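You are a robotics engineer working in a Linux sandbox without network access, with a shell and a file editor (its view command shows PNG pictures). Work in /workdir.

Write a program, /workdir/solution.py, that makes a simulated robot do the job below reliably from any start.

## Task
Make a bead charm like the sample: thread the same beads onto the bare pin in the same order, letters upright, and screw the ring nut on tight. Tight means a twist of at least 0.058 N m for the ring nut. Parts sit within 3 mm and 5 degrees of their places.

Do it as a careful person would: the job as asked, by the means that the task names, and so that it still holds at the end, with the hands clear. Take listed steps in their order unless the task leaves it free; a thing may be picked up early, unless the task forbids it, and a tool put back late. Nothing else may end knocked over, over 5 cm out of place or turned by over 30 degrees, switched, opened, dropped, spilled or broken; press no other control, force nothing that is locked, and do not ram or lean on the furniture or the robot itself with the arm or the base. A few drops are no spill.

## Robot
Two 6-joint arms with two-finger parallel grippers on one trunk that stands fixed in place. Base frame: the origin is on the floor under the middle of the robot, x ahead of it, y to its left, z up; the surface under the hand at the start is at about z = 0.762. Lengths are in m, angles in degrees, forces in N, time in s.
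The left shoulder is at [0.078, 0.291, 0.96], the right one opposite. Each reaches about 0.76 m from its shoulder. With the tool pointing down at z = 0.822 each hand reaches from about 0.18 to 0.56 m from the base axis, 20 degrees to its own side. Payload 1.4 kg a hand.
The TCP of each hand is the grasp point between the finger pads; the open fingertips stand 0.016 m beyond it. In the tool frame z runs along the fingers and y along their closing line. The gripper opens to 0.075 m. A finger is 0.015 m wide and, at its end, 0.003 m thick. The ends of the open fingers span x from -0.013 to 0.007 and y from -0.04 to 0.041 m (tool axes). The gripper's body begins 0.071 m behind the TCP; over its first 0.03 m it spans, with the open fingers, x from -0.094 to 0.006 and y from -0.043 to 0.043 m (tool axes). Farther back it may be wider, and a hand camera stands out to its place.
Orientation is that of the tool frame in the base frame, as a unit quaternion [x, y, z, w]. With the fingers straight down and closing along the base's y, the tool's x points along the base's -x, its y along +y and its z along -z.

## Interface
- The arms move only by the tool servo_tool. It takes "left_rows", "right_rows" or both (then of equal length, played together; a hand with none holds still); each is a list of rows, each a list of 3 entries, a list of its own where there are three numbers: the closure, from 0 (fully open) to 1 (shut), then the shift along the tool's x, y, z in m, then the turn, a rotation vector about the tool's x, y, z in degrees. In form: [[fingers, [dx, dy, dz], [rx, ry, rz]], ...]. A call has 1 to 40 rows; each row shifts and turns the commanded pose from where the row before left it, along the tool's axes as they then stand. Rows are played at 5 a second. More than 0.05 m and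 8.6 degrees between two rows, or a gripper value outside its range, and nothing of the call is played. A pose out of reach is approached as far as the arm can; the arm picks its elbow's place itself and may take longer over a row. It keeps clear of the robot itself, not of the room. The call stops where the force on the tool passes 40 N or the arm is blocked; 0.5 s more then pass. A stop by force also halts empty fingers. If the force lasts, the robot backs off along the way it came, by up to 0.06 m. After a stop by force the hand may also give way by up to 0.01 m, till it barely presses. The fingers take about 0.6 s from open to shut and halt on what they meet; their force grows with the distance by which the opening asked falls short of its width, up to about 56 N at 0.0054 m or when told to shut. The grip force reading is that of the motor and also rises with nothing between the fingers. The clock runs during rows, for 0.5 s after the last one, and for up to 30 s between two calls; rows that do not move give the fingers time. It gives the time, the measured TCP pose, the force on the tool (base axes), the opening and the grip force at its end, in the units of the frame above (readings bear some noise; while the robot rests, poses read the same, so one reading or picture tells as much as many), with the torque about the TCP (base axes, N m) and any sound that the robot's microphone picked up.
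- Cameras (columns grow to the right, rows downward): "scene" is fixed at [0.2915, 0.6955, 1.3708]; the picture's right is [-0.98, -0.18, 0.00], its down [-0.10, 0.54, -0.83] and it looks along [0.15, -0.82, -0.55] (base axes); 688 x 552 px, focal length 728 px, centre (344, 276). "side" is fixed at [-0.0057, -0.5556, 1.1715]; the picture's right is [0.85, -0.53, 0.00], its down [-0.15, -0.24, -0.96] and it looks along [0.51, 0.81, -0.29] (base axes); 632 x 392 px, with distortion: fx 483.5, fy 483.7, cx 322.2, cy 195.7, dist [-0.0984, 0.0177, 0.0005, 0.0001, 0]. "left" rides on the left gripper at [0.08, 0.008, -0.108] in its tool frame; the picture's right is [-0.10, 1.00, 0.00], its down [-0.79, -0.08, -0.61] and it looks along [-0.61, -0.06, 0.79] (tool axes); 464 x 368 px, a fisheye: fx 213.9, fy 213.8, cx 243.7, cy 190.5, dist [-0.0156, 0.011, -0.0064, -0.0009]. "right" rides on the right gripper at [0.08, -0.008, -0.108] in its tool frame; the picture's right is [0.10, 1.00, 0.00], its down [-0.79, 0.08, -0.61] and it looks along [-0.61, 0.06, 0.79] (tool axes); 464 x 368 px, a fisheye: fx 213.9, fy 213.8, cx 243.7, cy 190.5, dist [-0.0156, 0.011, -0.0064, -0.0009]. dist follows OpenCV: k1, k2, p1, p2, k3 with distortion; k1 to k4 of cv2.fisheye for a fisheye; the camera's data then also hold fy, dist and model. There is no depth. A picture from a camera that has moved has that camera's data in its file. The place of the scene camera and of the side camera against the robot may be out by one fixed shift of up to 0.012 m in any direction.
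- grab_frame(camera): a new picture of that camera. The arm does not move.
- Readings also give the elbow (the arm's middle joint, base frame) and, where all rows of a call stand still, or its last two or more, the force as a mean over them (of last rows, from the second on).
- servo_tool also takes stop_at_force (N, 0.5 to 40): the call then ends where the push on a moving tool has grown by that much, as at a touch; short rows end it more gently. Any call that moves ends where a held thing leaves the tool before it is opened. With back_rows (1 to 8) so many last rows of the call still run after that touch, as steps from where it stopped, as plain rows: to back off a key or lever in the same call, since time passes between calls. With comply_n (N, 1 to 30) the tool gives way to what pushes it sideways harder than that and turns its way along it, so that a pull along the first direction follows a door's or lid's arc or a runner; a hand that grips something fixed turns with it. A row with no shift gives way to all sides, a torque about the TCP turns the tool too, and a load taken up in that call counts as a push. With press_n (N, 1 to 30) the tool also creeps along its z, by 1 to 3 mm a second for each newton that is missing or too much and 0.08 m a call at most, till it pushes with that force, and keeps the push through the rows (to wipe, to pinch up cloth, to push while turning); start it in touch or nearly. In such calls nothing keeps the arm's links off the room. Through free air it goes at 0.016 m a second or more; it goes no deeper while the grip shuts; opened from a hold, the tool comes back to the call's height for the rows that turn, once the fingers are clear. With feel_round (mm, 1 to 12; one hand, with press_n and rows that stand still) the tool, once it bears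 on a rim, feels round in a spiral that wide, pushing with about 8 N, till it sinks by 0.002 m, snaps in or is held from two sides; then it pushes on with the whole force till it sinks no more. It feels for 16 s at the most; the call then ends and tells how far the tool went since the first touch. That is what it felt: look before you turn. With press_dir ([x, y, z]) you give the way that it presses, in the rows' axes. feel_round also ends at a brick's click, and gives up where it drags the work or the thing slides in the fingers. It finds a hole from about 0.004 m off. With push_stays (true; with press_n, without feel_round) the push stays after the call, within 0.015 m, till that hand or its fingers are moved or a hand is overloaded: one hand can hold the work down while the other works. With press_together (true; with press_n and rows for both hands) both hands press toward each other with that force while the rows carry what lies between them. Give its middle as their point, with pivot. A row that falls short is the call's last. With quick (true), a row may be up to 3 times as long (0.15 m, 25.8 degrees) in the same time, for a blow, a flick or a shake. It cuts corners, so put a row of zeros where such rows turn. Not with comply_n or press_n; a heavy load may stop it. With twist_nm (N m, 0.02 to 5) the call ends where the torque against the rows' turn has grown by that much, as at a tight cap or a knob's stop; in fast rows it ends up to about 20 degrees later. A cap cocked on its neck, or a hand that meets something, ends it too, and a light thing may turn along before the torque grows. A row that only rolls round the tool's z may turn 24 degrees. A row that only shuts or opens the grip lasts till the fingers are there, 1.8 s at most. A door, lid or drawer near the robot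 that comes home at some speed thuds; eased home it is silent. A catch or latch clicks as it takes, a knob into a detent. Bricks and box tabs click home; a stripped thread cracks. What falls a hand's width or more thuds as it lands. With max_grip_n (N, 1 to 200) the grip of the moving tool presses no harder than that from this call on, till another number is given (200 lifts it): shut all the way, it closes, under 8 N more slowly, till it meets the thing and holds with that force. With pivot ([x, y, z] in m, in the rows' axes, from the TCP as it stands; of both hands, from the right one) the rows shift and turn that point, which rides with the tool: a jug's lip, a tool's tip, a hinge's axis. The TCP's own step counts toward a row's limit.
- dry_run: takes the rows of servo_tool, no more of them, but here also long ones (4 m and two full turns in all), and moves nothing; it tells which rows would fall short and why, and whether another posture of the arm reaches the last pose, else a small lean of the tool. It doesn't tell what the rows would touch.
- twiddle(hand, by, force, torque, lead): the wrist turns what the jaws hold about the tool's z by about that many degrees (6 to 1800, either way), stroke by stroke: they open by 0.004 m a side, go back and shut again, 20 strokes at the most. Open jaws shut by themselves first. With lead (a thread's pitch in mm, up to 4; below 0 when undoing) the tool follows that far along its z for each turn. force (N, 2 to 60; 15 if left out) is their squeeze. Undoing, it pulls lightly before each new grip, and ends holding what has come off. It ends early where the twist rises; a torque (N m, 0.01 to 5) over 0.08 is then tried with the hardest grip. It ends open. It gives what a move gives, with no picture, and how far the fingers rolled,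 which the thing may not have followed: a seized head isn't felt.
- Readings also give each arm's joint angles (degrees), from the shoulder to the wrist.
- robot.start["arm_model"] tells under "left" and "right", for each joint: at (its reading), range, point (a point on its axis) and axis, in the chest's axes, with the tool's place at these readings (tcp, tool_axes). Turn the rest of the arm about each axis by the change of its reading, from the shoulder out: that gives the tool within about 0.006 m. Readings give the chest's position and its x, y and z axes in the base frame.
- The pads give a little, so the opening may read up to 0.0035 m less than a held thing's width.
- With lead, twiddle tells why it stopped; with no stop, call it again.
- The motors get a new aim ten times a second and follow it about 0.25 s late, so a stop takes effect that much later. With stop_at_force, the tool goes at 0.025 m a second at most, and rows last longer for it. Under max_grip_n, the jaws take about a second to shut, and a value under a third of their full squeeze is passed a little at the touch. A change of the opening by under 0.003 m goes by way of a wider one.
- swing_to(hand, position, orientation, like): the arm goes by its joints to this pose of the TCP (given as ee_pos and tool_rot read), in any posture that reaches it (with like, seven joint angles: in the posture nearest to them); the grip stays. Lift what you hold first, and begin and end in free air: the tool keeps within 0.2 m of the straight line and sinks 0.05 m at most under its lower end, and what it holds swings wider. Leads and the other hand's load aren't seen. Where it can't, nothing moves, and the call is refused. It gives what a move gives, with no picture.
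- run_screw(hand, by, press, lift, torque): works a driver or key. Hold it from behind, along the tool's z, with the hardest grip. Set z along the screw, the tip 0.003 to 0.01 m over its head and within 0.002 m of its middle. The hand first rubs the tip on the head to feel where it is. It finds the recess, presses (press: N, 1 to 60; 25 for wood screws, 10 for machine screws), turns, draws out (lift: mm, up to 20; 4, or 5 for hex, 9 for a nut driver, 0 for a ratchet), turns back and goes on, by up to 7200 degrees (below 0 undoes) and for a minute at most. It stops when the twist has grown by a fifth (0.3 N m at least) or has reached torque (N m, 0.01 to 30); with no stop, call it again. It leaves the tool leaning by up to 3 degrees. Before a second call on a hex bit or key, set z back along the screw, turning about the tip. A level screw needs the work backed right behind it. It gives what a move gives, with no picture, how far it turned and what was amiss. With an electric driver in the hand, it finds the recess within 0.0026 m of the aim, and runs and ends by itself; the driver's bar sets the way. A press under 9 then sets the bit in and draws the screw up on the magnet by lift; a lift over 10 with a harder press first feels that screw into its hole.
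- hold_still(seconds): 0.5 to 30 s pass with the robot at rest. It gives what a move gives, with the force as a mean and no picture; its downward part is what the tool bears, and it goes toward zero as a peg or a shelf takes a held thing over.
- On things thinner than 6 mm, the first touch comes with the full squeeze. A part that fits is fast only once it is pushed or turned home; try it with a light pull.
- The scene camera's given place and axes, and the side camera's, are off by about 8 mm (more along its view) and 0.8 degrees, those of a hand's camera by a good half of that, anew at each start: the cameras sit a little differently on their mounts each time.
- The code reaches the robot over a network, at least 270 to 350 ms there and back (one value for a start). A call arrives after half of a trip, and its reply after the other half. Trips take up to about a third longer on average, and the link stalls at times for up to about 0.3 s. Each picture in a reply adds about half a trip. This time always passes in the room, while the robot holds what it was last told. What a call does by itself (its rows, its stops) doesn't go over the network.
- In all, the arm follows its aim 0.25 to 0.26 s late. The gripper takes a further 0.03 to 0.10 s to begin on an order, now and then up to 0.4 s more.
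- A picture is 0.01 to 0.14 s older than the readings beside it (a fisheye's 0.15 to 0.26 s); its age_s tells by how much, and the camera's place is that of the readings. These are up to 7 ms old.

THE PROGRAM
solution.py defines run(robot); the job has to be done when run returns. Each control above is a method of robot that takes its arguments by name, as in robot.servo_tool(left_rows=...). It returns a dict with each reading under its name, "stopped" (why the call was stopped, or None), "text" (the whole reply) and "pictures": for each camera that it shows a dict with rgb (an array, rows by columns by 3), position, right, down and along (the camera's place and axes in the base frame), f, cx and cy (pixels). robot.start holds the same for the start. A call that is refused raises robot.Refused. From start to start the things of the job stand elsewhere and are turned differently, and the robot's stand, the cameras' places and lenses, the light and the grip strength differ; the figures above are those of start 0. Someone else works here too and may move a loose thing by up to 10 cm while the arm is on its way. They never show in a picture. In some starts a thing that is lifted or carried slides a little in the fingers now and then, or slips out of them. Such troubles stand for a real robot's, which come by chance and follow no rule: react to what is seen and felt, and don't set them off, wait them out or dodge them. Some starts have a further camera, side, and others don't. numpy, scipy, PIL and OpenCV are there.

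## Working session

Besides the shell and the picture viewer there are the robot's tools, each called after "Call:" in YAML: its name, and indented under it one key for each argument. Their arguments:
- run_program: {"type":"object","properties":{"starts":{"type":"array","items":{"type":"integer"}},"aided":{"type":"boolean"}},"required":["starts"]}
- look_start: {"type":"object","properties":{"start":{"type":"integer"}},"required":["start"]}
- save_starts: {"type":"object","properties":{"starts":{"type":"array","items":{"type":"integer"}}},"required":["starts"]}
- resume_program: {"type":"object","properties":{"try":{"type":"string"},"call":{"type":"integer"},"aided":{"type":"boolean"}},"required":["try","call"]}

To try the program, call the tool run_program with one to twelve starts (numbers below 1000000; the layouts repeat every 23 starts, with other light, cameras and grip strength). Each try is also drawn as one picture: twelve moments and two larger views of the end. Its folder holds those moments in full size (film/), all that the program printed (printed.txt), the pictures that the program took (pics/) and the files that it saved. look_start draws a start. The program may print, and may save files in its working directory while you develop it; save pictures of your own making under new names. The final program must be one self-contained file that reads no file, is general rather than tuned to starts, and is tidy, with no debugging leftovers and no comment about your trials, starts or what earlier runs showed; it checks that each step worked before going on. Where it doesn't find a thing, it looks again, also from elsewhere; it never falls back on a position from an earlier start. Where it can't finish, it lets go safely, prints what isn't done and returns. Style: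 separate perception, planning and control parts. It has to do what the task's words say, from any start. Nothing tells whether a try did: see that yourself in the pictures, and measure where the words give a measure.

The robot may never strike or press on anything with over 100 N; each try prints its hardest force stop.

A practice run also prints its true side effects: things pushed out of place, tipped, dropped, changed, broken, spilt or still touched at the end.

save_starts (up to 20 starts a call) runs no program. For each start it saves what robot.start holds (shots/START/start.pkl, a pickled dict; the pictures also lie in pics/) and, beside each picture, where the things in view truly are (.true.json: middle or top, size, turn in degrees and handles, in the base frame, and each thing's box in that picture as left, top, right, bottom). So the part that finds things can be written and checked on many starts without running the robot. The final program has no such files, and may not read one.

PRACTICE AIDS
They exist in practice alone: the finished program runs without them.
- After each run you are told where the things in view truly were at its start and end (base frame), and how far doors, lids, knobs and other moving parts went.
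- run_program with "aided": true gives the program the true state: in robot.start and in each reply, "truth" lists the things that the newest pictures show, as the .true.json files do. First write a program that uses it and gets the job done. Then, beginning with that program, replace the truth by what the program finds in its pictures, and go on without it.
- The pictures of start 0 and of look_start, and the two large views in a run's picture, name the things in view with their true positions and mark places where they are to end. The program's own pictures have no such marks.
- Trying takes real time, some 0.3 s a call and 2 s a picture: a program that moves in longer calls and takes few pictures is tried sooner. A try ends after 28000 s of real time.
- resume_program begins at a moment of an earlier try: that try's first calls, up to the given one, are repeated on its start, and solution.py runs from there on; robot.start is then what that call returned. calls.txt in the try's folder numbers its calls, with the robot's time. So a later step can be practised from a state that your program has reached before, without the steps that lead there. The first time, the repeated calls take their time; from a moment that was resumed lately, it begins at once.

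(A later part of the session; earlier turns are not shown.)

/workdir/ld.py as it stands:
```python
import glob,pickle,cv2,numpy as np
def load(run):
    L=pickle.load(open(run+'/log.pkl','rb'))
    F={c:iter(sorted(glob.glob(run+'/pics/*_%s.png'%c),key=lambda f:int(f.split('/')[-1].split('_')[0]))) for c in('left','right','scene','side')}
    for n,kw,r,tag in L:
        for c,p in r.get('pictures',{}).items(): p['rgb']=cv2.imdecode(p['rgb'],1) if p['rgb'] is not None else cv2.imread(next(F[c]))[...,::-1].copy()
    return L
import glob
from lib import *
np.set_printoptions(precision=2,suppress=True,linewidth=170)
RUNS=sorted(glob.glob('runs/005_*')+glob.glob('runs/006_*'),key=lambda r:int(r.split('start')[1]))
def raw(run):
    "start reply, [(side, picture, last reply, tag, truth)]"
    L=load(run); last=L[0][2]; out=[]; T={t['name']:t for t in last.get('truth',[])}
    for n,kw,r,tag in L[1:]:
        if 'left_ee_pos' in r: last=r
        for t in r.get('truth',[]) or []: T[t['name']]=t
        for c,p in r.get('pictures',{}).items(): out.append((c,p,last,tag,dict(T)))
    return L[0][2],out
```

```bash
cd /workdir; cat src/32_chart.py; cat src/30_gauge.py
```

```text
# ======================================================================================
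# Perception: the table and what stands on it
# ======================================================================================

CHART_CORNER, CHART_CELL, CHART_SIZE = np.array([0.10, -0.50]), 2.5 * MM, (480, 320)


def chart_cells(points):
    return (points[..., :2] - CHART_CORNER) / CHART_CELL


def look_up(chart, points):
    return sample(chart, chart_cells(points))


def chart_points(z):
    rows, columns = np.indices(CHART_SIZE)
    return np.dstack([CHART_CORNER[0] + CHART_CELL * columns, CHART_CORNER[1] + CHART_CELL * rows, np.full(CHART_SIZE, z)])


def distance_to(region):
    """For each cell of the chart the distance to the region, negative inside it."""
    outside, inside = (cv2.distanceTransform(m.astype(np.uint8), cv2.DIST_L2, 5) for m in (~region, region))
    return CHART_CELL * np.clip(np.where(region, 0.5 - inside, outside - 0.5), -400, 400)


def opened(region, radius):
    """The region without its parts that are too narrow for a disc."""
    return distance_to(distance_to(region) < -radius) < radius


def filled(outline):
    return cv2.fillConvexPoly(np.zeros(CHART_SIZE, np.uint8), np.int32(16 * outline).reshape(-1, 2), 1, shift=4) > 0


def chart_votes(views, ground, z):
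    """For each cell, how many views show a kind of ground there, and how many show the cell at all."""
    points, votes, seen = chart_points(z), 0.0, 0.0
    for view in views:
        pixels = view.project(points)
        weight = view.is_clear(pixels) * step((0.6 - np.linalg.norm(points - view.pose.p, axis=-1)) / 0.15)
        votes, seen = votes + weight * sample(view.likeness(ground), pixels), seen + weight
    return votes, seen


def chart_table(views, fixtures):
    """The distances from each cell to the bead board and to the clutter, which is whatever else hides the table."""
    wood, seen = chart_votes(views, "wood", TABLE_Z)
    table = filled(cv2.convexHull(cv2.findNonZero(np.uint8(opened(wood > 0.4 * seen + 0.2, 15 * MM)))))
    unknown = np.all([np.linalg.norm(chart_points(0)[..., :2] - place[:2], axis=-1) > 45 * MM for place in fixtures], axis=0)
    grey, seen_higher = chart_votes(views, "board", BOARD_Z)
    patches, count = ndimage.label(opened((grey > 0.45 * seen_higher + 0.1) & table & unknown, 8 * MM))
    board = np.zeros(CHART_SIZE, bool)
    if count:
        largest = patches == 1 + np.argmax(np.bincount(patches.ravel())[1:])
        board = filled(cv2.boxPoints(cv2.minAreaRect(cv2.findNonZero(np.uint8(largest)))))
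    clutter = opened((wood < np.minimum(0.15 * seen, 0.5) + 0.01) & ~board & unknown, 20 * MM)
    return distance_to(board), distance_to(clutter)


def find_sample(views):
    """The foot of the upright row of coloured beads."""
    cells, votes = chart_points(0)[::2, ::2], 0.0
    for view in views:
        coloured = np.max([view.likeness(hue) for hue in set(HUES.values()) - {"black", "white"}], axis=0) * view.clear
        heights = SAMPLE_FOOT_Z + STACK_LENGTH * np.linspace(0.05, 0.95, 10)
        votes = votes + np.mean([sample(coloured, view.project(cells + z * UP)) for z in heights], axis=0) ** 2
    peaks = ndimage.gaussian_filter(votes, 1) - ndimage.gaussian_filter(votes, 6)
    near = peaks >= 0.7 * peaks.max()
    near = ndimage.label(near)[0]
    near = near == near.flat[np.argmax(peaks)]
    return np.average(cells[near], axis=0, weights=peaks[near]) + SAMPLE_FOOT_Z * UP


def bead_evidence(views, kind, feet):
    """From -1 to 1, how much the views speak for the bead standing upright on each of the points."""
    shape, total, count = kind.shape, 0.0, 0.0
    heights = shape.height * np.linspace(0.15, 0.85, 5)
    for view in views:
        facing = level(heading(view.pose.p - feet[0]) + np.linspace(-45, 45, 5))
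        pixels = view.project(feet[:, None, None] + heights[:, None, None] * UP + 0.46 * shape.width * facing)
        off = (sample(view.tones, pixels) - COLOURS[kind.colour] + 0.15 * UP) * (1, 1, 0.6 if kind.colour in ("black", "white") else 0.15)
        best = np.sort(np.linalg.norm(off, axis=-1), axis=-1)[..., :3].mean(-1)
        weight = view.is_clear(pixels).all(-1) * (view.scale(feet[0]) / 1000) ** 2
        total, count = total + np.sum(weight * np.clip(1 - best / 0.25, -1, 1), axis=1), count + weight.sum(1)
    return total / (count + 0.5)


def stack_evidence(views, kind, foot):
    """How much the views speak for the bead standing within a few millimetres of a point on a pin."""
    return bead_evidence(views, kind, foot + MM * np.arange(-4, 5)[:, None] * UP).max()


def read_stack(views, foot):
    """The beads that fill a pin, from the bottom up, and the evidence for the least certain of them."""
    slack, length = 4, round(STACK_LENGTH / MM)
    feet = foot + MM * np.arange(-slack, length + slack + 2)[:, None] * UP
    evidence = {kind: bead_evidence(views, kind, feet) for kind in BEADS}
    readings = []
    for start in range(2 * slack + 1):
        stacks = {0: (0.0, [], 1.0)}
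        for filled_to, kind in product(range(length), BEADS):
            if filled_to in stacks:
                (score, kinds, weakest), height = stacks[filled_to], round(kind.shape.height / MM)
                value = evidence[kind][start + filled_to]
                longer = score + height * value, kinds + [kind], min(weakest, value)
                stacks[filled_to + height] = max(stacks.get(filled_to + height, longer), longer, key=itemgetter(0))
        readings += [stack for filled_to, stack in stacks.items() if abs(filled_to - length) <= 1]
    return max(readings, key=itemgetter(0))[1:]


@dataclass(eq=False)
class Thing:
    """A loose part, or the pin's gold collar; its landmark is the middle of what shows of it."""
    hue: str
    mark: Landmark
    kind: Kind = None
    R: np.ndarray = field(default_factory=lambda: np.eye(3))
    belief: float = 0.0

    @property
    def pose(self):
        return Pose(self.mark.place - self.R @ self.kind.shape.centroid, self.R)


class Scene:
    """What the pictures so far tell about the things on the table."""
    BEAD_Z = TABLE_Z + 11 * MM

    def __init__(self):
        self.gauge, self.things, self.stack = Gauge(), [], []
        self.collar = self.tip = self.sample = self.board = self.clutter = self.nut_height = None

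    @property
    def stack_top(self):
        return np.r_[self.tip.place[:2], PIN_FOOT_Z + sum(kind.shape.height for kind in self.stack)]

    def ground(self, point):
        return BOARD_Z if self.board is not None and look_up(self.board, point) < 0 else TABLE_Z

    def find(self, kind):
        return max((thing for thing in self.things if thing.kind is kind), key=lambda thing: thing.belief, default=None)

    def take_in(self, shots, gates=(2.5, 1.2)):
        """Find the known things among the shots' blobs, within ever fewer degrees, and adjust to them."""
        for gate in gates:
            for shot, thing in product(shots, self.things + [self.collar] * bool(self.collar)):
                if thing not in shot.fitted:
                    self._sight_blob(shot, thing, gate)
            self.gauge.adjust(shots, (4 * gate, 2 * gate))

    @staticmethod
    def _sight_blob(shot, thing, gate):
        point = shot.view.pose.inverse().apply(thing.mark.place)
        blobs = [blob for blob in shot.blobs if blob.hue == thing.hue and blob.is_bead_sized(norm(point))]
        nearest = min(blobs, key=lambda blob: angle_between(blob.ray, point), default=None)
        shot.sightings.pop(thing.mark, None)
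        if nearest and angle_between(nearest.ray, point) < gate:
            nearest.explained = True
            shows_in_part = thing.hue == "white" or thing.kind is RING_NUT or (thing.hue == "warm" and not thing.kind)
            shot.sight(thing.mark, nearest.ray * norm(point), (4 if shows_in_part else 1) * max(0.8 * MM, 0.003 * norm(point)))

    @staticmethod
    def _sight_match(shot, thing, match):
        seen = shot.view.pose.inverse().apply(match.pose.apply(match.kind.shape.centroid))
        doubt = 2 if match.kind is RING_NUT else 1
        shot.sight(thing.mark, seen, doubt * 0.0025 * norm(seen), doubt * 0.15 * norm(seen) ** 2)
        shot.fitted.add(thing)

    def add_thing(self, hue, place):
        self.things.append(Thing(hue, self.gauge.add_landmark(place, (0.05, 0.05, 3 * MM))))
        return self.things[-1]

    def note_put_down(self, kind, pose):
        thing = self.add_thing(HUES[kind.colour], pose.apply(kind.shape.centroid))
        thing.kind, thing.belief = kind, 1.0
        self._set_turn(thing, come_to_rest(kind.shape, pose.R))

    def _may_lean(self, thing):
        """Whether something is near enough to prop the thing up."""
        place = thing.mark.place
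        others = [(other.mark.place, 27 * MM) for other in self.things if other is not thing]
        others += [(self.tip.place, 50 * MM), (self.sample, 65 * MM)]
        return -5 * MM < look_up(self.board, place) < 17 * MM or any(norm((place - at)[:2]) < reach for at, reach in others)

    def _set_turn(self, thing, R):
        """Note how a thing lies, and so at what height its middle is."""
        shape, mark = thing.kind.shape, thing.mark
        resting = come_to_rest(shape, R)
        is_level = not self._may_lean(thing) or norm(to_rotvec(resting @ R.T)) < (30 if shape is NUT else 9)
        thing.R = resting if is_level else R
        ground = self.ground(mark.place) if is_level else TABLE_Z
        mark.expected[2] = ground + shape.depth(thing.R) + thing.R[2] @ shape.centroid
        mark.spread[2] = (0.5 if is_level else 1.5) * MM

    def _identify(self, thing, shots):
        """Tell a thing's kind from the nearest shots that show it, or forget it if it is no part at all."""
        kinds, shots = kinds_of(thing.hue), [shot for shot in shots if thing.mark in shot.sightings]
        nearest = sorted(shots, key=lambda shot: norm(shot.view.pose.p - thing.mark.place))[:3 if len(kinds) > 1 else 2]
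        matches = [{match.kind: match for match in recognise(shot.view, kinds, thing.mark.place, 3)} for shot in nearest]
        beliefs = {kind: np.mean([found[kind].belief for found in matches] or [0]) for kind in kinds}
        thing.kind = max(kinds, key=beliefs.get)
        thing.belief = beliefs[thing.kind] * min(1, 0.4 + 0.1 * len(shots))
        if beliefs[thing.kind] < 0.3:
            self.things.remove(thing)
            return
        for shot, found in zip(nearest, matches):
            self._sight_match(shot, thing, found[thing.kind])
        self._set_turn(thing, stood_up(matches[0][thing.kind].pose.R))
        thing.mark.spread[2] = 2 * MM

    def inspect(self, shot, thing):
        """Tell anew from a near shot what a thing is and how it lies; it is forgotten if it has gone."""
        match, place = recognise(shot.view, kinds_of(thing.hue), thing.mark.place)[0], thing.mark.place
        seen = match.pose.apply(match.kind.shape.centroid)
        shot.sightings.pop(thing.mark, None)
        if match.belief < 0.35 or norm(on_sight_line(shot.view, seen, place, 1) - place) > 9 * MM or norm(seen - place) > 25 * MM:
            self.things.remove(thing)
            return
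        thing.kind, thing.belief, thing.mark = match.kind, match.belief, self.gauge.add_landmark(place, np.full(3, 2 * MM))
        self._set_turn(thing, match.pose.R)
        self._sight_match(shot, thing, match)
        self.gauge.adjust([shot])

    def follow_up(self, shot, thing):
        """Refine a thing's pose from a further shot; False if it isn't where it was."""
        match = track(shot.view, thing.kind, thing.pose, 6 * MM, 10)
        if match.belief < 0.3:
            return False
        self._set_turn(thing, thing.pose.toward(match.pose, 0.6).R)
        self._sight_match(shot, thing, match)
        self.gauge.adjust([shot], (20, 10, 5))
        return True

    def _is_on_a_pin(self, shot, blob):
        """Whether the blob may belong to the sample or to what is threaded on the pin."""
        feet = [self.sample] * (self.sample is not None) + ([self.tip.place] if self.tip else [])
        points = [np.r_[foot[:2], z] for foot in feet for z in np.arange(COLLAR_Z, PIN_TIP_Z + 0.035, 4 * MM)]
        return any(norm(np.cross(point, blob.ray)) < 11 * MM for point in shot.view.pose.inverse().apply(np.reshape(points, (-1, 3))))

    def _clusters(self, shots, wanted, z, radius, support):
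        """Hues and places on which the wanted blobs of at least so many shots agree, best supported first."""
        found = []
        for shot, blob in ((shot, blob) for shot in shots for blob in shot.blobs if wanted(blob)):
            place = shot.view.at_height(blob.ray, z)
            distance = norm(place - shot.view.pose.p)
            if blob.is_bead_sized(distance) and shot.view.pose.p[2] - z > 0.33 * distance and not self._is_on_a_pin(shot, blob):
                found.append((shot, blob.hue, place))
        while found:
            groups = [{other[0]: other for other in found if other[1] == hue and norm(other[2] - place) < radius}
                      for _, hue, place in found]
            group = list(max(groups, key=len).values())
            if len(group) < support:
                return
            hue, place = group[0][1], np.median([member[2] for member in group], axis=0)
            found = [other for other in found if other[1] != hue or norm(other[2] - place) > 1.6 * radius]
            yield hue, place

    def _is_vacant(self, place, things):
        """Whether a loose part could lie there beside these things."""
        return (look_up(self.clutter, place) > 0 and all(norm(place - thing.mark.place) > 14 * MM for thing in things)
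                and norm((place - self.sample)[:2]) > 35 * MM and norm((place - self.tip.place)[:2]) > 30 * MM)

    def discover(self, shots, support, hues=HUES.values()):
        """Add the things that so many of the shots show and that are not yet known."""
        def is_new(blob):
            return blob.hue in hues and blob.alone > 0.3 and not blob.explained

        for hue, place in self._clusters(shots, is_new, self.BEAD_Z, 8 * MM, support):
            if self._is_vacant(place, [thing for thing in self.things if thing.hue == hue]):
                thing = self.add_thing(hue, place)
                for shot in shots:
                    self._sight_blob(shot, thing, 2.5)
        self.take_in(shots)
        for thing in [thing for thing in self.things if not thing.kind]:
            self._identify(thing, shots)
        self.take_in(shots)
        ranked, self.things = sorted(self.things, key=lambda thing: -thing.belief), []
        for thing in ranked:
            if self._is_vacant(thing.mark.place, [other for other in self.things if other.hue == thing.hue]):
                self.things.append(thing)

    def survey(self, shots):
        """Calibrate the arms on the beads that are alone in their hue, then find all the rest; False without a pin."""
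        views = [shot.view for shot in shots]
        for hue in sorted(set(HUES.values()) - {"black"} - {thing.hue for thing in self.things}):
            clusters = self._clusters(shots, lambda blob: blob.hue == hue and blob.alone > 0.7, self.BEAD_Z, 0.05, 3)
            for _, place in islice(clusters, int(len(kinds_of(hue)) == 1)):
                self.add_thing(hue, place)
        self.take_in(shots, (12, 6, 3, 1.5))
        self.sample = find_sample(views)
        collars = [place for _, place in self._clusters(shots, lambda blob: blob.hue == "warm", COLLAR_Z, 10 * MM, 2)]
        evidence = [sum(max(find_pin_tip(view, np.r_[place[:2], PIN_TIP_Z], 12 * MM)[1] - 0.6, 0) for view in views)
                    for place in collars]
        if max(evidence, default=0) < 0.4:
            return False
        collar = collars[np.argmax(evidence)]
        self.tip = self.gauge.add_landmark(np.r_[collar[:2], PIN_TIP_Z], (5 * MM, 5 * MM, 0.3 * MM))
        self.collar = Thing("warm", self.gauge.add_landmark(collar, (0.05, 0.05, 2 * MM)))
        for reach in (12 * MM, 5 * MM):
            for shot in shots:
                self.sight_tip(shot, reach)
            self.take_in(shots)
        for _ in range(2):
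            self.board, self.clutter = chart_table(views, (self.sample, self.tip.place))
            self.discover(shots, 2)
            self.sample = find_sample(views)
        return True

    @property
    def is_full(self):
        return bool(self.stack) and self.stack_top[2] > PIN_TIP_Z - 18 * MM

    def see_tip(self, view, expected, reach):
        """Where the pin's free end shows near a point, by way of the top bead once the pin is full, or None."""
        if not self.is_full:
            point, clarity = find_pin_tip(view, expected, reach)
            return point if clarity > 0.65 else None
        top = self.stack[-1]
        middle = expected + self.stack_top + top.shape.foot - self.tip.place
        turns = turn(UP, (0,) if top.shape.is_round else (0, 22, 45, 68))
        tilt = 1 if top.shape.is_round else 8
        match = track(view, top, Pose(middle), reach, tilt, turns)
        if match.belief < 0.35:
            return None
        match = track(view, top, match.pose, 3 * MM, tilt, usable=view.above(match.pose.apply(0.6 * top.shape.foot)))
        return on_sight_line(view, match.pose.p, middle, 1) + expected - middle

    def sight_tip(self, shot, reach):
        """Note where a shot shows the pin's tip; tells whether it does."""
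        point = self.see_tip(shot.view, self.tip.place, reach)
        shot.sightings.pop(self.tip, None)
        if point is not None:
            seen = shot.view.pose.inverse().apply(point)
            shot.sight(self.tip, seen, 0.002 * norm(seen))
        return point is not None

    def see_nut(self, shot, azimuths):
        """The azimuth, near one of some, of the ring of the nut on the pin, or None if it doesn't show; its height is noted."""
        middle = np.r_[self.tip.place[:2], self.nut_height]
        match = track(shot.view, RING_NUT, Pose(middle, turn(UP, azimuths[0])), 4 * MM, 6, turn(UP, azimuths - azimuths[0]))
        if match.belief < 0.25:
            return None
        self.nut_height += 0.6 * (on_sight_line(shot.view, match.pose.p, middle, np.array([1, 1, 10]))[2] - self.nut_height)
        return heading(match.pose.R[:, 0])


# ======================================================================================
# Perception: the arms' true poses and the landmarks' places, from all pictures together
# ======================================================================================

class ArmModel:
    """How a hand's true pose follows from its joint readings.

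    The errors are: joint offsets, joint flex under gravity, a turn and a shift of the tool, and a shift of the base.
    """
    SPREAD = np.r_[[2.5] * 6, 0.01, 0.3, 0.4, 0.8, 0.8, 0.8, [0.7] * 3, [1.5 * MM] * 3, MM, MM, 3 * MM]
    PLAY = np.array([0.10, 0.10, 0.12, 0.20, 0.20, 0.25])

    def __init__(self, linkage, mount, slots):
        self.linkage, self.mount, self.slots = linkage, mount, slots
        self.errors = np.zeros(len(self.SPREAD))

    def _bent(self, joints):
        return self.errors[:6] + self.errors[6:12] * self.linkage.gravity_torques(joints)

    def _tool_error(self):
        return Pose(self.errors[15:18], from_rotvec(self.errors[12:15]))

    def chain(self, joints, play=0.0):
        tool, pivots, axes = self.linkage.chain(joints + self._bent(joints) + play)
        return (tool @ self._tool_error()).shifted(self.errors[18:]), pivots + self.errors[18:], axes

    def hand(self, joints, play=0.0):
        return self.chain(joints, play)[0]

    def joints(self, hand, play=0.0):
        """The readings at which the hand truly has this pose."""
        true = self.linkage.joints(hand.shifted(-self.errors[18:]) @ self._tool_error().inverse()) - play
        return true - self._bent(true - self._bent(true))


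@dataclass(eq=False)
class Landmark:
    slots: np.ndarray
    place: np.ndarray
    expected: np.ndarray
    spread: np.ndarray


@dataclass(eq=False)
class Shot:
    """A picture with the readings at which it was taken and what has been recognised in it."""
    arm: ArmModel
    view: View
    joints: np.ndarray
    play: np.ndarray
    sightings: dict = field(default_factory=dict)
    fitted: set = field(default_factory=set)
    key: object = field(default_factory=object)

    @cached_property
    def blobs(self):
        return find_blobs(self.view)

    @property
    def hand(self):
        return self.arm.hand(self.joints, self.play)

    def refresh(self):
        self.view.pose = self.hand @ self.arm.mount
        self.view.hide_hand(self.arm.mount)

    def sight(self, landmark, point, across, along=np.inf):
        """Note that the landmark shows at this point in the camera's axes, give or take so much."""
        weights = shortest_turn(UP, point).T / np.array([across, across, along])[:, None]
        self.sightings[landmark] = point, weights


class Gauge:
    """Least-squares adjustment of the arms' errors and the landmarks' places."""

    def __init__(self):
        self.size, self.arms, self.landmarks, self.equations = 0, [], [], {}

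    def _slots(self, count):
        self.size += count
        return np.arange(self.size - count, self.size)

    def add_arm(self, linkage, mount):
        self.arms.append(ArmModel(linkage, mount, self._slots(len(ArmModel.SPREAD))))
        return self.arms[-1]

    def add_landmark(self, place, spread):
        self.landmarks.append(Landmark(self._slots(3), np.array(place), np.array(place), np.array(spread)))
        return self.landmarks[-1]

    def adjust(self, shots, tolerances=(6, 3, 2)):
        """Work the given shots in anew, doubting sightings that are off by more than so many spreads."""
        for tolerance in tolerances:
            plays = [(shot, self._linearise(shot, tolerance)) for shot in shots]
            values = self._solve()
            for shot, play in plays:
                shot.play = play(values)
        for shot in shots:
            shot.refresh()

    def _solve(self):
        matrix, vector = np.zeros((self.size, self.size)), np.zeros(self.size)
        for arm in self.arms:
            matrix[arm.slots, arm.slots] = arm.SPREAD ** -2
        for mark in self.landmarks:
            weights = 1 / (mark.spread ** 2 + (mark.place - mark.expected) ** 2 / 2)
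            matrix[mark.slots, mark.slots], vector[mark.slots] = weights, weights * mark.expected
        for slots, block, part in self.equations.values():
            matrix[np.ix_(slots, slots)] += block
            vector[slots] += part
        values = np.linalg.solve(matrix, vector)
        for arm in self.arms:
            arm.errors = values[arm.slots]
        for mark in self.landmarks:
            mark.place = values[mark.slots]
        return values

    def _linearise(self, shot, tolerance):
        """Store the shot's normal equations with its joint play eliminated; gives a function for that play."""
        arm, marks = shot.arm, list(shot.sightings)
        if not marks:
            self.equations.pop(shot.key, None)
            return lambda values: shot.play
        hand, pivots, axes = arm.chain(shot.joints, shot.play)
        camera = hand @ arm.mount
        places = np.array([mark.place for mark in marks])
        points, weights = (np.array(column) for column in zip(*shot.sightings.values()))
        misfit = np.einsum("nij,nj->ni", weights, camera.inverse().apply(places) - points)
        trust = (1 + np.sum(misfit ** 2, axis=1) / tolerance ** 2) ** -0.5
        by_place = weights @ camera.R.T * trust[:, None, None]
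        axes, pivots = np.vstack([axes, hand.R.T]), np.vstack([pivots, np.tile(hand.p, (3, 1))])
        by_turn = -np.einsum("nij,nkj->nik", by_place, np.cross(np.radians(axes), places[:, None] - pivots))
        by_play = by_turn[..., :6].reshape(-1, 6)
        slopes = np.hstack([by_play, by_play * arm.linkage.gravity_torques(shot.joints), by_turn[..., 6:].reshape(-1, 3),
                            -(by_place @ hand.R).reshape(-1, 3), -by_place.reshape(-1, 3), block_diag(*by_place)])
        wanted = slopes @ np.r_[arm.errors, places.ravel()] + by_play @ shot.play - (misfit * trust[:, None]).ravel()
        firmness = np.linalg.inv(np.eye(len(wanted)) + (by_play * arm.PLAY ** 2) @ by_play.T)
        slots = np.concatenate([arm.slots] + [mark.slots for mark in marks])
        self.equations[shot.key] = slots, slopes.T @ firmness @ slopes, slopes.T @ firmness @ wanted
        return lambda values: arm.PLAY ** 2 * (by_play.T @ firmness @ (wanted - slopes @ values[slots]))
```

```bash
cd /workdir; cat dev/trace.py dev/log.py; cat tw.py; cat nb.sh; cat mk.sh; ls runs | tail -30
```

```text
import time as _time, traceback as _tb
_f = open('notes.txt', 'w')
TAP = None; JOB = None; _stack = []
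def _fmt(x):
    if isinstance(x, np.ndarray): return ','.join('%.1f' % v for v in x.ravel())
    if isinstance(x, (float, np.floating)): return '%.2f' % x
    return str(x)
def say(*a): print(*map(_fmt, a), file=_f, flush=True)
def now(): return max(r.get('t', 0) for _, _, r, _ in TAP.log[-3:])
def tru(kind):
    t = TAP.truth.get(str(kind)); return t
def tc(kind):
    t = tru(kind); return np.array(t['centre']) if t else np.full(3, np.nan)
def tys(kind):
    t = tru(kind); return 'y%.0f t%.0f' % (t['yaw'], t['tilt']) if t else ''
def ttip(): return np.r_[tc('charm pin')[:2], PIN_TIP_Z]
def tilt_of(R): return np.degrees(np.arccos(np.clip(R[2, 2], -1, 1)))
def wrapfn(owner, name, after=None, before=None, tag=False):
    f = owner[name] if isinstance(owner, dict) else getattr(owner, name)
    def g(*a, **k):
        if tag: _stack.append(name); TAP.tag = '/'.join(_stack)
        if before: before(*a, **k)
        try: r = f(*a, **k)
        except (Setback, Unfinished) as e:
            if not getattr(e, 'told', 0): say('!!', name, type(e).__name__, e); e.told = 1
            raise
        finally:
            if tag: _stack.pop(); TAP.tag = '/'.join(_stack)
        if after: after(r, *a, **k)
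        return r
    if isinstance(owner, dict): owner[name] = g
    else: setattr(owner, name, g)
G = globals()
def _surveyed(r, job):
    sc = job.scene; say('survey t', now(), 'tip', (sc.tip.place - ttip())[:2] * 1e3, ''.join(k.letter or k.colour[0] for k in job.order), 'things', len(sc.things), 'missing', [str(k) for k in job.order + [RING_NUT] if not sc.find(k)])
def _grasp(g, arms, sc, th, like=None, un=()):
    say(' plan', 'LR'[arms.index(g.arm)], 'az %.0f lean %.0f%s eff %.0f cost %.1f' % (azimuth_of(g.pose), np.degrees(np.arcsin(g.pose.axis @ level(azimuth_of(g.pose)))), ('r%.0f' % np.degrees(np.arcsin(g.pose.R[2, 1])) if abs(g.pose.R[2, 1]) > .01 else '') + '*' * (not g.is_square), lean_against(right_way_up(th.kind.shape, g.pose.inverse() @ th.pose).axis), g.cost), 'at', th.pose.p * 1e3, 'err', (th.pose.p - tc(th.kind)) * 1e3, 'y%.0f t%.0f' % (heading(th.R[:, 0]), tilt_of(th.R)), '/', tys(th.kind), 'B', th.belief)
_last = {}
def _held(r, shot, kind, inside, doubt=False):
    m = _fits[1]; P = shot.hand @ r
    if r is inside or norm(r.p - inside.p) > 1.2 * MM or angle_between(r.axis, inside.axis) > 3 or doubt:
        say('  held', 'UNSEEN' if r is inside else (r.p - inside.p) * 1e3, 'turn %.0f t%.0f' % (angle_between(r.axis, inside.axis), tilt_of(P.R)), '/', tys(kind), 'B', m.gain, 'cost', np.array([f.cost for f in _fits[1:]]).round(), 'op', shot.view.opening * 1e3)
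_fits = []
wrapfn(Patch, 'refine', lambda r, *a, **k: _fits.append(r))
def _relerr(job, hand):
    "believed minus true place of the load against the tip: depth, side, up"
    ld = hand.load; e = ((hand.pose @ ld.inside).p - job.scene.tip.place) - (tc(ld.kind) - ttip())
    return turn(UP, -azimuth_of(hand.pose)) @ e * 1e3
DATA = []
def npics(): return sum(len(e[2].get('pictures', {})) for e in TAP.log[1:])
def _pose(P): return (P.p.copy(), P.R.copy())
def _premeasure(w, view, shot, seen, kind, inside):
    DATA.append(dict(kind=(BEADS + [RING_NUT]).index(kind), pic=npics() - 1, back=_last['back'], wcam=_pose(w.backdrop.pose), hcam=_pose(shot.view.pose), hand=_pose(shot.hand), mount=_pose(shot.arm.mount), wmount=_pose(_last['wmount']),
        inside=_pose(inside), tip=w.tip.copy(), aim=w.aim.copy(), knows=w.knows_height, seen=seen.copy(), lost=seen is w.aim, opening=shot.view.opening, truth=tru(kind), pin=tru('charm pin')))
wrapfn(Watch, 'measure', before=_premeasure)
def _measure(r, job, hand, watch, shot=None):
    k = hand.load.kind; Z = turn(UP, -azimuth_of(hand.pose)); d = DATA[-1]; ins = hand.load.inside
    true = tc(k) + hand.pose.R @ ins.R @ k.shape.foot - ttip()
    say('   gap', _stack[-1][:4], Z @ r * 1e3, 'err', Z @ (r - true) * 1e3, 'slide %.1f swiv %.0f' % (norm(ins.p - d['inside'][0]) * 1e3, angle_between(ins.axis, d['inside'][1][:, 2])), 't%.0f' % tilt_of(hand.pose.R @ ins.R), tys(k), 'pin t%.0f' % tru('charm pin')['tilt'], 'LOST' * d['lost'], 'n', len(TAP.log))
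def _posted(w, job, hand, skip):
    _last.update(back=npics() - 1, wmount=job.other(hand).model.mount); v = w.backdrop.pose.p - w.tip
    say('  watch d %.0f aside %.0f' % (norm(v) * 1e3, wrap(heading(-v) - azimuth_of(hand.pose))), 'off', (w.tip - job.scene.tip.place) * 1e3, 'clar', _last.get('tip', 0))
def _ring(r, job, hand, az, guess, doubt): say('  ring az %.0f guess %.0f+-%.0f ring %.0f' % (az, guess % 180, doubt, r % 180), '/ %.0f' % (tru(RING_NUT)['yaw'] % 180 if tru(RING_NUT) else -1), 'z', job.scene.nut_height * 1e3, tc(RING_NUT)[2] * 1e3, 'B', _last['track'].belief)
def _twist(r, job, hand, by, speed, tq): say('  twist by %.0f' % by, 'end %.0f' % azimuth_of(hand.pose), 'op', _last['op'], hand.opening * 1e3, 'F', hand.reply[hand.side + '_grasp_force'], (r or '')[:70][28:])
wrapfn(Job, 'survey', _surveyed, tag=True)
wrapfn(Job, 'add', before=lambda job, k: say('==', k, 't', now(), 'cpu %.0f' % _time.process_time()))
for _n in ('approach', 'pick', 'line_up', 'hover', 'is_on_pin', 'thread', 'drop_bead', 'start_nut', 'tighten', 'check_charm', 'travel', 'check_load'): wrapfn(Job, _n, tag=_n not in ('travel', 'check_load'))
for _n in ('set_down', 'recover', 'look_at', 'sweep', 'jog', 'confirm'): wrapfn(Job, _n, before=lambda *a, n=_n: 'survey' in _stack[:1] and n == 'sweep' or say(' >', n), tag=True)
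wrapfn(G, 'plan_grasp', _grasp)
def _route(r, arm, ob, start, goal, op, load=None):
    path = np.vstack([np.linspace(a, b, 30) for a, b in zip([start] + r, r)]); g = np.minimum(*[x[:, 0] for x in ob.arm_gaps(arm, path, op, load)])
    if g.min() < min(0.025, 0.8 * g[0], 0.8 * g[-1]): say('  ROUTE', len(r), np.array([g[0], g.min(), g[-1]]) * 1e3)
wrapfn(G, 'plan_route', _route)
wrapfn(G, 'track', lambda r, *a, **k: _last.update(track=r))
wrapfn(G, 'find_pin_tip', lambda r, *a, **k: _last.update(tip=r[1]))
wrapfn(G, 'see_held', _held, lambda *a, **k: _fits.clear())
wrapfn(G, 'stack_evidence', lambda r, v, k, f: say('  stack', r, 'true z', tc(k)[2] * 1e3, tys(k)))
wrapfn(G, 'read_stack', lambda r, *a: say(' read', ''.join(k.letter or k.colour[0] for k in r[0]), r[1]))
wrapfn(G, 'plan_strokes', lambda r, *a: say(' range', np.array(r)))
wrapfn(Scene, 'inspect', lambda r, sc, shot, th: th in sc.things or say(' gone'))
wrapfn(Scene, 'follow_up', lambda r, sc, shot, th: say('  follow', r, 'err', (th.pose.p - tc(th.kind)) * 1e3, 'y%.0f t%.0f' % (heading(th.R[:, 0]), tilt_of(th.R)), 'B', _last['track'].belief))
wrapfn(Hand, 'ease_off', before=lambda h: h.bears_down and say('  TOUCH', h.reply[h.side + '_contact_force'][2]))
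wrapfn(HoleSearch, 'best', lambda r, s: say('  aim', np.array([norm(r) * 1e3])))
wrapfn(Job, 'measure', _measure)
wrapfn(Job, 'post_watch', _posted, tag=True)
wrapfn(Job, 'face_ring', _ring, tag=True)
wrapfn(Job, 'twist', _twist, before=lambda job, hand, *a: _last.update(op=hand.opening * 1e3))
_run = run
def run(robot):
    global TAP
    TAP = Tap(robot)
    try: _run(TAP)
    except Exception as e: say('EXC', repr(e) if 'call cap' in repr(e) else _tb.format_exc()[-700:]); print('EXC', repr(e)[:100])
    finally: say('end t', now(), 'calls', len(TAP.log), 'cpu %.0f' % _time.process_time()); TAP.save(); _pickle.dump(DATA, open('data.pkl', 'wb'))


import pickle as _pickle
np.set_printoptions(precision=4, suppress=True, linewidth=170)
CAP = 1000
class Tap:
    """records every call"""
    def __init__(s, robot):
        s._r = robot; s.start = robot.start; s.Refused = robot.Refused; s.log = [('start', {}, robot.start, '')]; s.tag = ''
        s.truth = {t['name']: t for t in robot.start.get('truth', [])}
    def __getattr__(s, name):
        f = getattr(s._r, name)
        def call(**kw):
            if len(s.log) > CAP: raise RuntimeError('call cap')
            r = f(**kw); s.log.append((name, kw, _lean(r), s.tag))
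            for t in r.get('truth', []) or []: s.truth[t['name']] = t
            return r
        return call
    def save(s):
        _pickle.dump([(n, kw, _lean(r), tag) for n, kw, r, tag in s.log], open('log.pkl', 'wb'))
def _lean(r): return dict(r, pictures={c: dict(p, rgb=None) for c, p in r.get('pictures', {}).items()})
import sys
from ld import *
run,s,n=sys.argv[1],sys.argv[2],int(sys.argv[3])
L=pickle.load(open('runs/%s/log.pkl'%run,'rb')); link=Linkage(np.array(L[0][2]["chest position"]) + (0.06, 0.3*SIDES[s], 0))
i0=[i for i,e in enumerate(L) if e[3].startswith('start_nut')][0]; T={}; pic=sum(len(e[2].get('pictures',{})) for e in L[1:i0])
for i,(nm,kw,r,tag) in enumerate(L):
    for t in r.get('truth',[]) or []: T[t['name']]=t
    if i<i0-1 or i>i0+n: continue
    if nm=='grab_frame': print(i,'pic',pic,kw['camera'],T['ring nut']['centre'],T['ring nut']['tilt'],T['charm pin']['centre']); pic+=1; continue
    if s+'_rows' not in kw: continue
    p=read_pose(r,s); print(i,tag[-9:],len(kw[s+'_rows']),'az %.0f'%azimuth_of(p),(p.apply(pinch_point(45,6*MM))*1e3).round(1),link.joints(p).round(0),'F',r[s+'_contact_force'],'op %.1f'%(r[s+'_opening']*1e3),(r['stopped'] or '')[25:70])
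# brief notes: one line per part
for r in "$@"; do echo "#### $r"; awk '
/^==/{if(l)print l; l=$2" "$3":"; next}
/^ plan/{p=" "$2$4"/"$6"/c"$10; if($NF<0.5)p=p"(B"$NF")"; if(p!=lp)l=l p; lp=p; next}
/^  follow False/{l=l" FOLLOW-FAIL"; next}
/^  held/{if($2=="UNSEEN")l=l" unseen"; else {split($2,a,","); if(a[1]^2+a[3]^2>4||$4>3)l=l" slid("$2",a"$4","$8")"}; next}
/^   gap/{if($9>0)l=l" SWIV"$9; if($2=="line"){n++; e=$5}; if($2=="thre"){split($3,g,","); split($5,f,","); if(n)l=l" "n"["e"]"; n=0; l=l" "int(-g[3]+.5)"/"int(f[3]-g[3]+.5)}; next}
/^  stack/{l=l" s"$2; next}
/^  ring|^  twist|^  follow|^ range|^  watch|^  aim/{next}
{l=l" <"$0">"}
END{print l}' runs/$r/notes.txt; done
cd /workdir; cat src/*.py > lib.py; F=""; for n in "$@"; do F="$F dev/$n.py"; done; cat lib.py dev/log.py $F > solution.py
025_start21
025_start22
025_start5
025_start7
025_start8
025_start9
026_start0
026_start1
026_start11
026_start13
026_start15
026_start19
026_start2
026_start4
026_start5
026_start7
026_start8
026_start9
027_start10
027_start12
027_start14
027_start15
027_start17
027_start2
027_start21
027_start22
027_start3
027_start6
027_start7
027_start8
```

```bash
cd /workdir; for r in 027_start8 027_start14 027_start10; do echo "### $r"; awk '/^== ring nut/{f=1} f' runs/$r/notes.txt | cut -c1-150 | head -70; done
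```

```text
### 027_start8
== ring nut t 592.80 cpu 124
 plan R az 8 lean 50 eff 50 cost 3.1 at 438.3,3.2,780.2 err -11.7,-5.8,1.2 y8 t0 / y-164 t0 B 0.67
 plan R az 5 lean 50 eff 50 cost 4.5 at 438.1,5.1,779.6 err -11.9,-3.9,0.6 y15 t0 / y-164 t0 B 0.66
  follow True err -12.0,-3.4,0.7 y14 t0 B 0.65
  follow True err -11.7,-3.6,0.6 y16 t0 B 0.77
  held -0.3,0.2,-0.2 turn 0 t1 / y-175 t1 B 0.87 cost 71.0 op 3.40
  watch d 250 aside -96 off -1.5,0.0,-1.6 clar 0.36
   gap hove 1.9,2.4,14.2 err 0.3,-0.1,1.7 slide 2.2 swiv 0 t0 y-149 t1 pin t0  n 432
  aim 0.0
   gap line 0.6,0.5,5.5 err -0.5,0.0,2.0 slide 0.0 swiv 0 t1 y-149 t0 pin t0  n 441
   gap line -0.2,0.5,4.8 err 0.1,0.4,1.3 slide 0.1 swiv 0 t1 y-148 t0 pin t0  n 446
   gap thre 1.2,0.6,1.1 err -0.7,0.7,1.6 slide 0.4 swiv 0 t1 y-148 t0 pin t1  n 449
  aim 0.4
   gap line 1.9,0.5,6.8 err -0.1,0.5,2.3 slide 0.3 swiv 0 t1 y-148 t1 pin t0  n 456
   gap line -0.5,0.2,4.4 err -0.2,0.1,1.9 slide 0.0 swiv 0 t1 y-148 t0 pin t0  n 461
   gap line -0.1,-0.0,5.2 err -0.7,0.4,1.7 slide 0.0 swiv 0 t1 y-149 t0 pin t0  n 465
   gap thre 0.3,-0.0,-1.3 err -0.1,0.4,2.2 slide 0.0 swiv 0 t2 y-149 t0 pin t0  n 468
  aim 0.8
   gap line 1.0,-1.0,4.4 err -0.4,0.0,1.9 slide 0.2 swiv 0 t1 y-149 t0 pin t0  n 475
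   gap line 0.9,-1.1,5.3 err -0.5,-0.1,1.8 slide 0.0 swiv 0 t1 y-149 t0 pin t0  n 484
   gap line 0.6,-1.2,4.3 err -0.3,0.7,1.8 slide 0.1 swiv 0 t1 y-149 t0 pin t0  n 493
   gap line 0.7,-0.9,4.2 err 0.2,-0.3,1.7 slide 0.3 swiv 0 t1 y-148 t0 pin t0  n 499
   gap thre -0.0,0.2,-2.5 err -0.3,0.7,2.0 slide 0.1 swiv 0 t2 y-148 t0 pin t0  n 502
 range -30.0,96.0
  twist by 45 end -14 op 3.20 3.20 F 26.10 
 range -30.0,96.0
  ring az 33 guess 166+-90 ring 166 / 167 z 948.93 949.00 B 0.88
  ring az 96 guess 166+-0 ring 166 / 167 z 949.17 949.00 B 0.85
  twist by 126 end -30 op 3.70 3.70 F 13.20 
  ring az 96 guess 151+-0 ring 151 / 72 z 949.17 773.00 B 0.01
  twist by 126 end -30 op 0.00 0.00 F 21.60 
  ring az 96 guess 150+-90 ring 150 / 72 z 949.17 773.00 B 0.00
  twist by 126 end -30 op 0.00 0.00 F 2.80 
  ring az 96 guess 150+-90 ring 150 / 72 z 949.17 773.00 B 0.00
  twist by 126 end -30 op 0.20 0.20 F 2.30 
  ring az 96 guess 150+-90 ring 150 / 72 z 949.17 773.00 B 0.00
!! tighten Unfinished the nut didn't come tight
 > recover
end t 851.40 calls 550 cpu 155
### 027_start14
== ring nut t 749.80 cpu 148
 plan L az -56 lean 35 eff 35 cost 0.0 at 336.2,9.7,779.7 err -7.8,-1.3,0.7 y124 t0 / y-48 t0 B 0.76
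 plan L az -46 lean 35 eff 35 cost 1.5 at 335.7,8.9,779.6 err -8.3,-2.1,0.6 y134 t0 / y-48 t0 B 0.66
  follow True err -8.1,-2.2,0.6 y134 t0 B 0.76
  follow True err -8.1,-2.3,0.7 y134 t0 B 0.81
  held -0.1,-0.0,-0.1 turn 0 t1 / y-46 t1 B 0.88 cost 88.0 op 3.70
  watch d 248 aside 72 off -0.6,0.7,-0.3 clar 0.36
   gap hove 1.3,-1.7,21.0 err 1.0,-0.3,0.5 slide 3.7 swiv 0 t1 y-41 t1 pin t0  n 587
  aim 0.0
   gap line 1.6,0.1,5.2 err 1.8,0.2,0.7 slide 0.7 swiv 0 t1 y-41 t0 pin t0  n 596
   gap line 0.4,0.2,9.0 err 1.4,1.0,0.5 slide 0.1 swiv 0 t1 y-41 t1 pin t1  n 605
   gap thre 0.8,0.0,-0.6 err 1.9,-0.6,0.9 slide 0.0 swiv 0 t2 y-41 t0 pin t0  n 608
  aim 0.5
   gap line 1.1,0.3,5.0 err 2.1,-0.4,0.5 slide 0.2 swiv 0 t1 y-40 t1 pin t1  n 618
   gap line -1.0,0.3,8.1 err 0.7,0.3,0.6 slide 0.0 swiv 0 t1 y-40 t1 pin t1  n 627
   gap line 0.6,-0.8,8.4 err 1.5,-0.0,0.9 slide 0.4 swiv 0 t1 y-40 t0 pin t0 LOST n 636
   gap line 1.5,-0.6,8.4 err 2.1,-1.2,0.9 slide 0.3 swiv 0 t1 y-40 t0 pin t0 LOST n 642
   gap thre 1.4,-1.3,8.4 err 1.2,-1.1,0.9 slide 0.2 swiv 0 t1 y-40 t0 pin t0 LOST n 645
  aim 0.5
   gap line 1.3,-0.0,8.1 err 1.2,0.1,0.5 slide 0.1 swiv 0 t1 y-40 t0 pin t0 LOST n 648
   gap line 1.9,-0.0,8.0 err 1.8,0.1,0.5 slide 0.0 swiv 0 t1 y-40 t0 pin t0 LOST n 650
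   gap line 1.8,-0.0,8.2 err 1.6,0.1,0.7 slide 0.2 swiv 0 t1 y-40 t0 pin t0 LOST n 652
   gap line 1.8,-0.0,8.2 err 1.6,0.1,0.7 slide 0.0 swiv 0 t1 y-40 t0 pin t0 LOST n 654
   gap thre 3.8,0.2,8.2 err 2.0,0.5,0.7 slide 0.4 swiv 0 t1 y-40 t1 pin t1 LOST n 657
  aim 0.5
   gap line 4.0,-0.1,8.5 err 0.7,0.3,1.0 slide 0.0 swiv 0 t1 y-40 t1 pin t1 LOST n 660
   gap line 3.9,-0.0,8.2 err 0.7,0.3,0.7 slide 0.1 swiv 0 t1 y-40 t1 pin t2 LOST n 662
   gap line 4.0,-0.0,8.2 err 0.7,0.3,0.7 slide 0.1 swiv 0 t1 y-40 t1 pin t2 LOST n 664
   gap line 4.3,-0.0,8.1 err 1.0,0.3,0.6 slide 0.1 swiv 0 t1 y-41 t2 pin t2 LOST n 666
   gap thre 20.7,-0.7,7.3 err 12.0,-0.6,0.8 slide 1.2 swiv 0 t3 y-41 t5 pin t5 LOST n 669
!! hover Setback no clear view of the pin's tip
 > recover
 > set_down
!! travel Setback stopped in row 12 (left hand): the arm was blocked; the commanded pose is now the measured one
 > look_at
 > sweep
 > sweep
 plan L az -106 lean 40 eff 40 cost 0.7 at 534.7,76.6,784.2 err -160.3,62.6,13.2 y74 t0 / y-115 t93 B 0.56
 plan R az 26 lean 35* eff -55 cost 33.3 at 531.4,69.1,780.3 err -163.6,55.1,9.3 y-14 t90 / y-115 t93 B 0.68
 plan R az 33 lean 45r-10* eff -45 cost 23.6 at 528.9,72.6,777.2 err -166.1,58.6,6.2 y-57 t90 / y-115 t93 B 0.54
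  follow True err -166.1,56.9,5.1 y-52 t90 B 0.60
  follow True err -166.9,56.6,5.3 y-38 t90 B 0.51
!! check_load Setback the ring nut isn't held as it should be
 > recover
 > look_at
 plan L az -23 lean 35 eff 35 cost 0.2 at 609.5,45.7,777.5 err -93.5,34.7,6.5 y157 t0 / y-115 t93 B 0.46
 plan L az -26 lean 30r10* eff 75 cost 36.5 at 610.3,39.3,770.7 err -92.7,28.3,-0.3 y-16 t90 / y-115 t93 B 0.43
  follow False err -91.8,27.9,-0.9 y-16 t90 B 0.25
  follow False err -89.7,32.6,-0.9 y-16 t90 B 0.11
 > set_down
 plan R az 45 lean 45r10* eff -45 cost 19.7 at 387.0,-24.9,774.7 err -63.0,66.1,0.7 y-45 t90 / y-136 t90 B 1.00
 plan R az 49 lean 40* eff 130 cost 32.0 at 394.4,-22.6,769.8 err -55.6,68.4,-4.2 y89 t90 / y-136 t90 B 0.63
  follow True err -55.9,69.9,-4.0 y98 t90 B 0.38
  follow False err -55.9,70.9,-4.0 y98 t90 B 0.10
!! pick Setback the fingers can't get down to the ring nut
 > recover
 plan L az -72 lean 35* eff 125 cost 27.3 at 394.1,-21.1,770.0 err -40.9,81.9,-4.0 y98 t90 / y-130 t90 B 0.63
 gone
 > look_at
 plan L az -22 lean 35 eff 35 cost 0.0 at 539.5,76.1,785.9 err 107.5,181.1,11.9 y158 t0 / y-126 t90 B 0.39
 gone
 > look_at
  ROUTE 1 29.2,23.3,35.6
 plan R az 148 lean 35 eff 35 cost 1.7 at 290.8,-7.3,781.4 err -141.2,97.7,7.4 y-32 t0 / y-126 t90 B 0.35
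 gone
 > look_at
 plan L az -49 lean 25* eff 25 cost 19.3 at 288.6,-6.6,779.6 err -143.4,98.4,5.6 y-149 t0 / y-126 t90 B 0.48
 plan L az -53 lean 30r-10* eff -64 cost 33.2 at 283.1,-5.3,770.0 err -148.9,99.7,-4.0 y-123 t90 / y-126 t90 B 0.66
  follow True err -149.6,99.3,-3.8 y-125 t90 B 0.53
  follow True err -152.3,98.6,-2.7 y-124 t90 B 0.33
### 027_start10
== ring nut t 958.90 cpu 153
 plan R az 19 lean 35 eff 35 cost 0.0 at 476.5,-202.4,778.9 err 3.5,-8.4,-0.1 y19 t0 / y11 t0 B 0.67
 plan R az 11 lean 35 eff 35 cost 0.8 at 476.8,-202.1,779.5 err 3.8,-8.1,0.5 y11 t0 / y11 t0 B 0.66
  follow True err 4.1,-7.2,0.5 y10 t0 B 0.66
  follow True err 4.2,-6.8,0.5 y10 t0 B 0.79
  held 0.2,-0.0,0.3 turn 0 t1 / y11 t1 B 0.84 cost 65.0 op 3.40
  watch d 249 aside -80 off -2.0,-0.9,-1.5 clar 0.54
   gap hove 2.6,1.1,15.2 err -0.2,0.4,1.7 slide 1.0 swiv 0 t0 y31 t0 pin t0  n 748
  aim 0.0
   gap line -0.4,1.3,7.4 err 0.2,-0.0,1.9 slide 0.0 swiv 0 t1 y31 t1 pin t0  n 757
   gap line 0.5,1.3,4.8 err 0.3,0.4,1.3 slide 0.2 swiv 0 t1 y31 t1 pin t0  n 763
   gap line -0.4,-0.2,3.9 err 0.4,0.8,1.4 slide 0.1 swiv 0 t1 y30 t1 pin t0  n 769
   gap thre -0.3,-0.1,0.9 err -0.3,1.3,2.4 slide 0.1 swiv 0 t1 y30 t1 pin t0  n 772
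  aim 0.4
   gap line -1.1,-0.8,5.4 err 0.1,1.0,1.9 slide 0.1 swiv 0 t1 y30 t1 pin t0  n 782
   gap line 0.2,-0.2,6.2 err 0.0,1.1,2.7 slide 0.1 swiv 0 t1 y30 t1 pin t0  n 788
   gap thre -0.8,0.2,-2.6 err 0.3,1.0,1.9 slide 0.3 swiv 0 t2 y30 t0 pin t0  n 791
 range -43.0,105.0
  twist by 45 end -15 op 3.40 3.40 F 27.50 
 range -43.0,105.0
  ring az 31 guess 165+-90 ring 165 / 166 z 948.81 949.00 B 0.87
  ring az 105 guess 165+-0 ring 165 / 166 z 948.64 949.00 B 0.83
  twist by 148 end -43 op 3.70 3.70 F 12.60 
  ring az 105 guess 138+-0 ring 138 / 138 z 948.42 948.00 B 0.86
  twist by 148 end -42 op 3.60 3.60 F 12.60 
  ring az 105 guess 138+-0 ring 138 / 138 z 948.11 948.00 B 0.80
  twist by 147 end -43 op 3.50 3.50 F 13.30 
  ring az 105 guess 137+-0 ring 137 / 138 z 947.91 948.00 B 0.79
  twist by 148 end -43 op 3.80 3.80 F 13.20 
  ring az 105 guess 138+-0 ring 138 / 138 z 947.86 947.00 B 0.85
  twist by 148 end -42 op 3.60 3.60 F 12.80 
  ring az 105 guess 138+-0 ring 138 / 139 z 947.71 947.00 B 0.81
  twist by 148 end -42 op 3.60 3.60 F 13.70 
  ring az 105 guess 138+-0 ring 138 / 138 z 947.54 946.00 B 0.83
  twist by 147 end -42 op 3.70 3.70 F 13.40 
  ring az 105 guess 138+-0 ring 138 / 139 z 947.27 946.00 B 0.80
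  twist by 148 end -43 op 3.40 3.40 F 13.40 
  ring az 105 guess 137+-0 ring 137 / 139 z 947.09 946.00 B 0.81
  twist by 148 end -43 op 3.60 3.60 F 13.60 
  ring az 105 guess 137+-0 ring 137 / 138 z 946.93 945.00 B 0.82
  twist by 148 end -42 op 3.60 3.60 F 13.90 
  ring az 105 guess 138+-0 ring 138 / 139 z 946.76 945.00 B 0.77
  twist by 148 end -43 op 3.50 3.50 F 13.30 
  ring az 105 guess 137+-0 ring 137 / 138 z 946.55 944.00 B 0.76
  twist by 148 end -42 op 3.60 6.70 F 13.30 
  ring az 105 guess 149+-30 ring 161 / 168 z 946.27 944.00 B 0.76
  twist by 147 end 90 op 16.20 6.70 F 0.00 ): the held thing left the tool; the comma
  ring az 105 guess 101+-30 ring 161 / 168 z 946.05 944.00 B 0.77
  twist by 148 end 99 op 18.20 18.90 F 13.30 ): the torque grew by the amount asked; th
  ring az 105 guess 164+-30 ring 162 / 165 z 946.15 944.00 B 0.85
  twist by 40 end 83 op 16.60 2.20 F 0.00 d): the held thing left the tool; the comm
  ring az 105 guess 83+-0 ring 83 / 164 z 945.71 944.00 B 0.80
  ring az 83 guess 83+-0 ring 83 / 164 z 945.71 944.00 B 0.02
  twist by 40 end 50 op 20.70 7.90 F 0.00 d): the held thing left the tool; the comm
  ring az 105 guess 65+-30 ring 49 / 164 z 945.67 944.00 B 0.85
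  ring az 49 guess 49+-0 ring 49 / 164 z 945.67 944.00 B 0.16
  twist by 40 end 10 op 18.90 3.40 F 13.20 
  ring az 105 guess 10+-0 ring 10 / 19 z 945.88 944.00 B 0.90
  twist by 147 end 80 op 20.40 5.20 F 17.80 ): the held thing left the tool; the comma
  ring az 105 guess 86+-0 ring 86 / 80 z 946.10 944.00 B 0.85
  ring az 86 guess 86+-0 ring 86 / 80 z 945.28 944.00 B 0.79
  twist by 129 end -27 op 3.40 4.60 F 12.50 d): the torque grew by the amount asked; t
  ring az 105 guess 157+-0 ring 157 / 164 z 945.76 944.00 B 0.82
  twist by 40 end 86 op 16.20 0.70 F 0.10 d): the held thing left the tool; the comm
  ring az 105 guess 86+-0 ring 86 / 165 z 945.98 944.00 B 0.82
  ring az 86 guess 86+-0 ring 86 / 165 z 945.98 944.00 B 0.04
  twist by 40 end 46 op 0.00 0.00 F 29.90 
  ring az 105 guess 46+-90 ring 160 / 165 z 946.03 944.00 B 0.80
  twist by 40 end 73 op 17.70 4.90 F 0.00 d): the held thing left the tool; the comm
  ring az 105 guess 78+-0 ring 78 / 162 z 946.00 944.00 B 0.84
```

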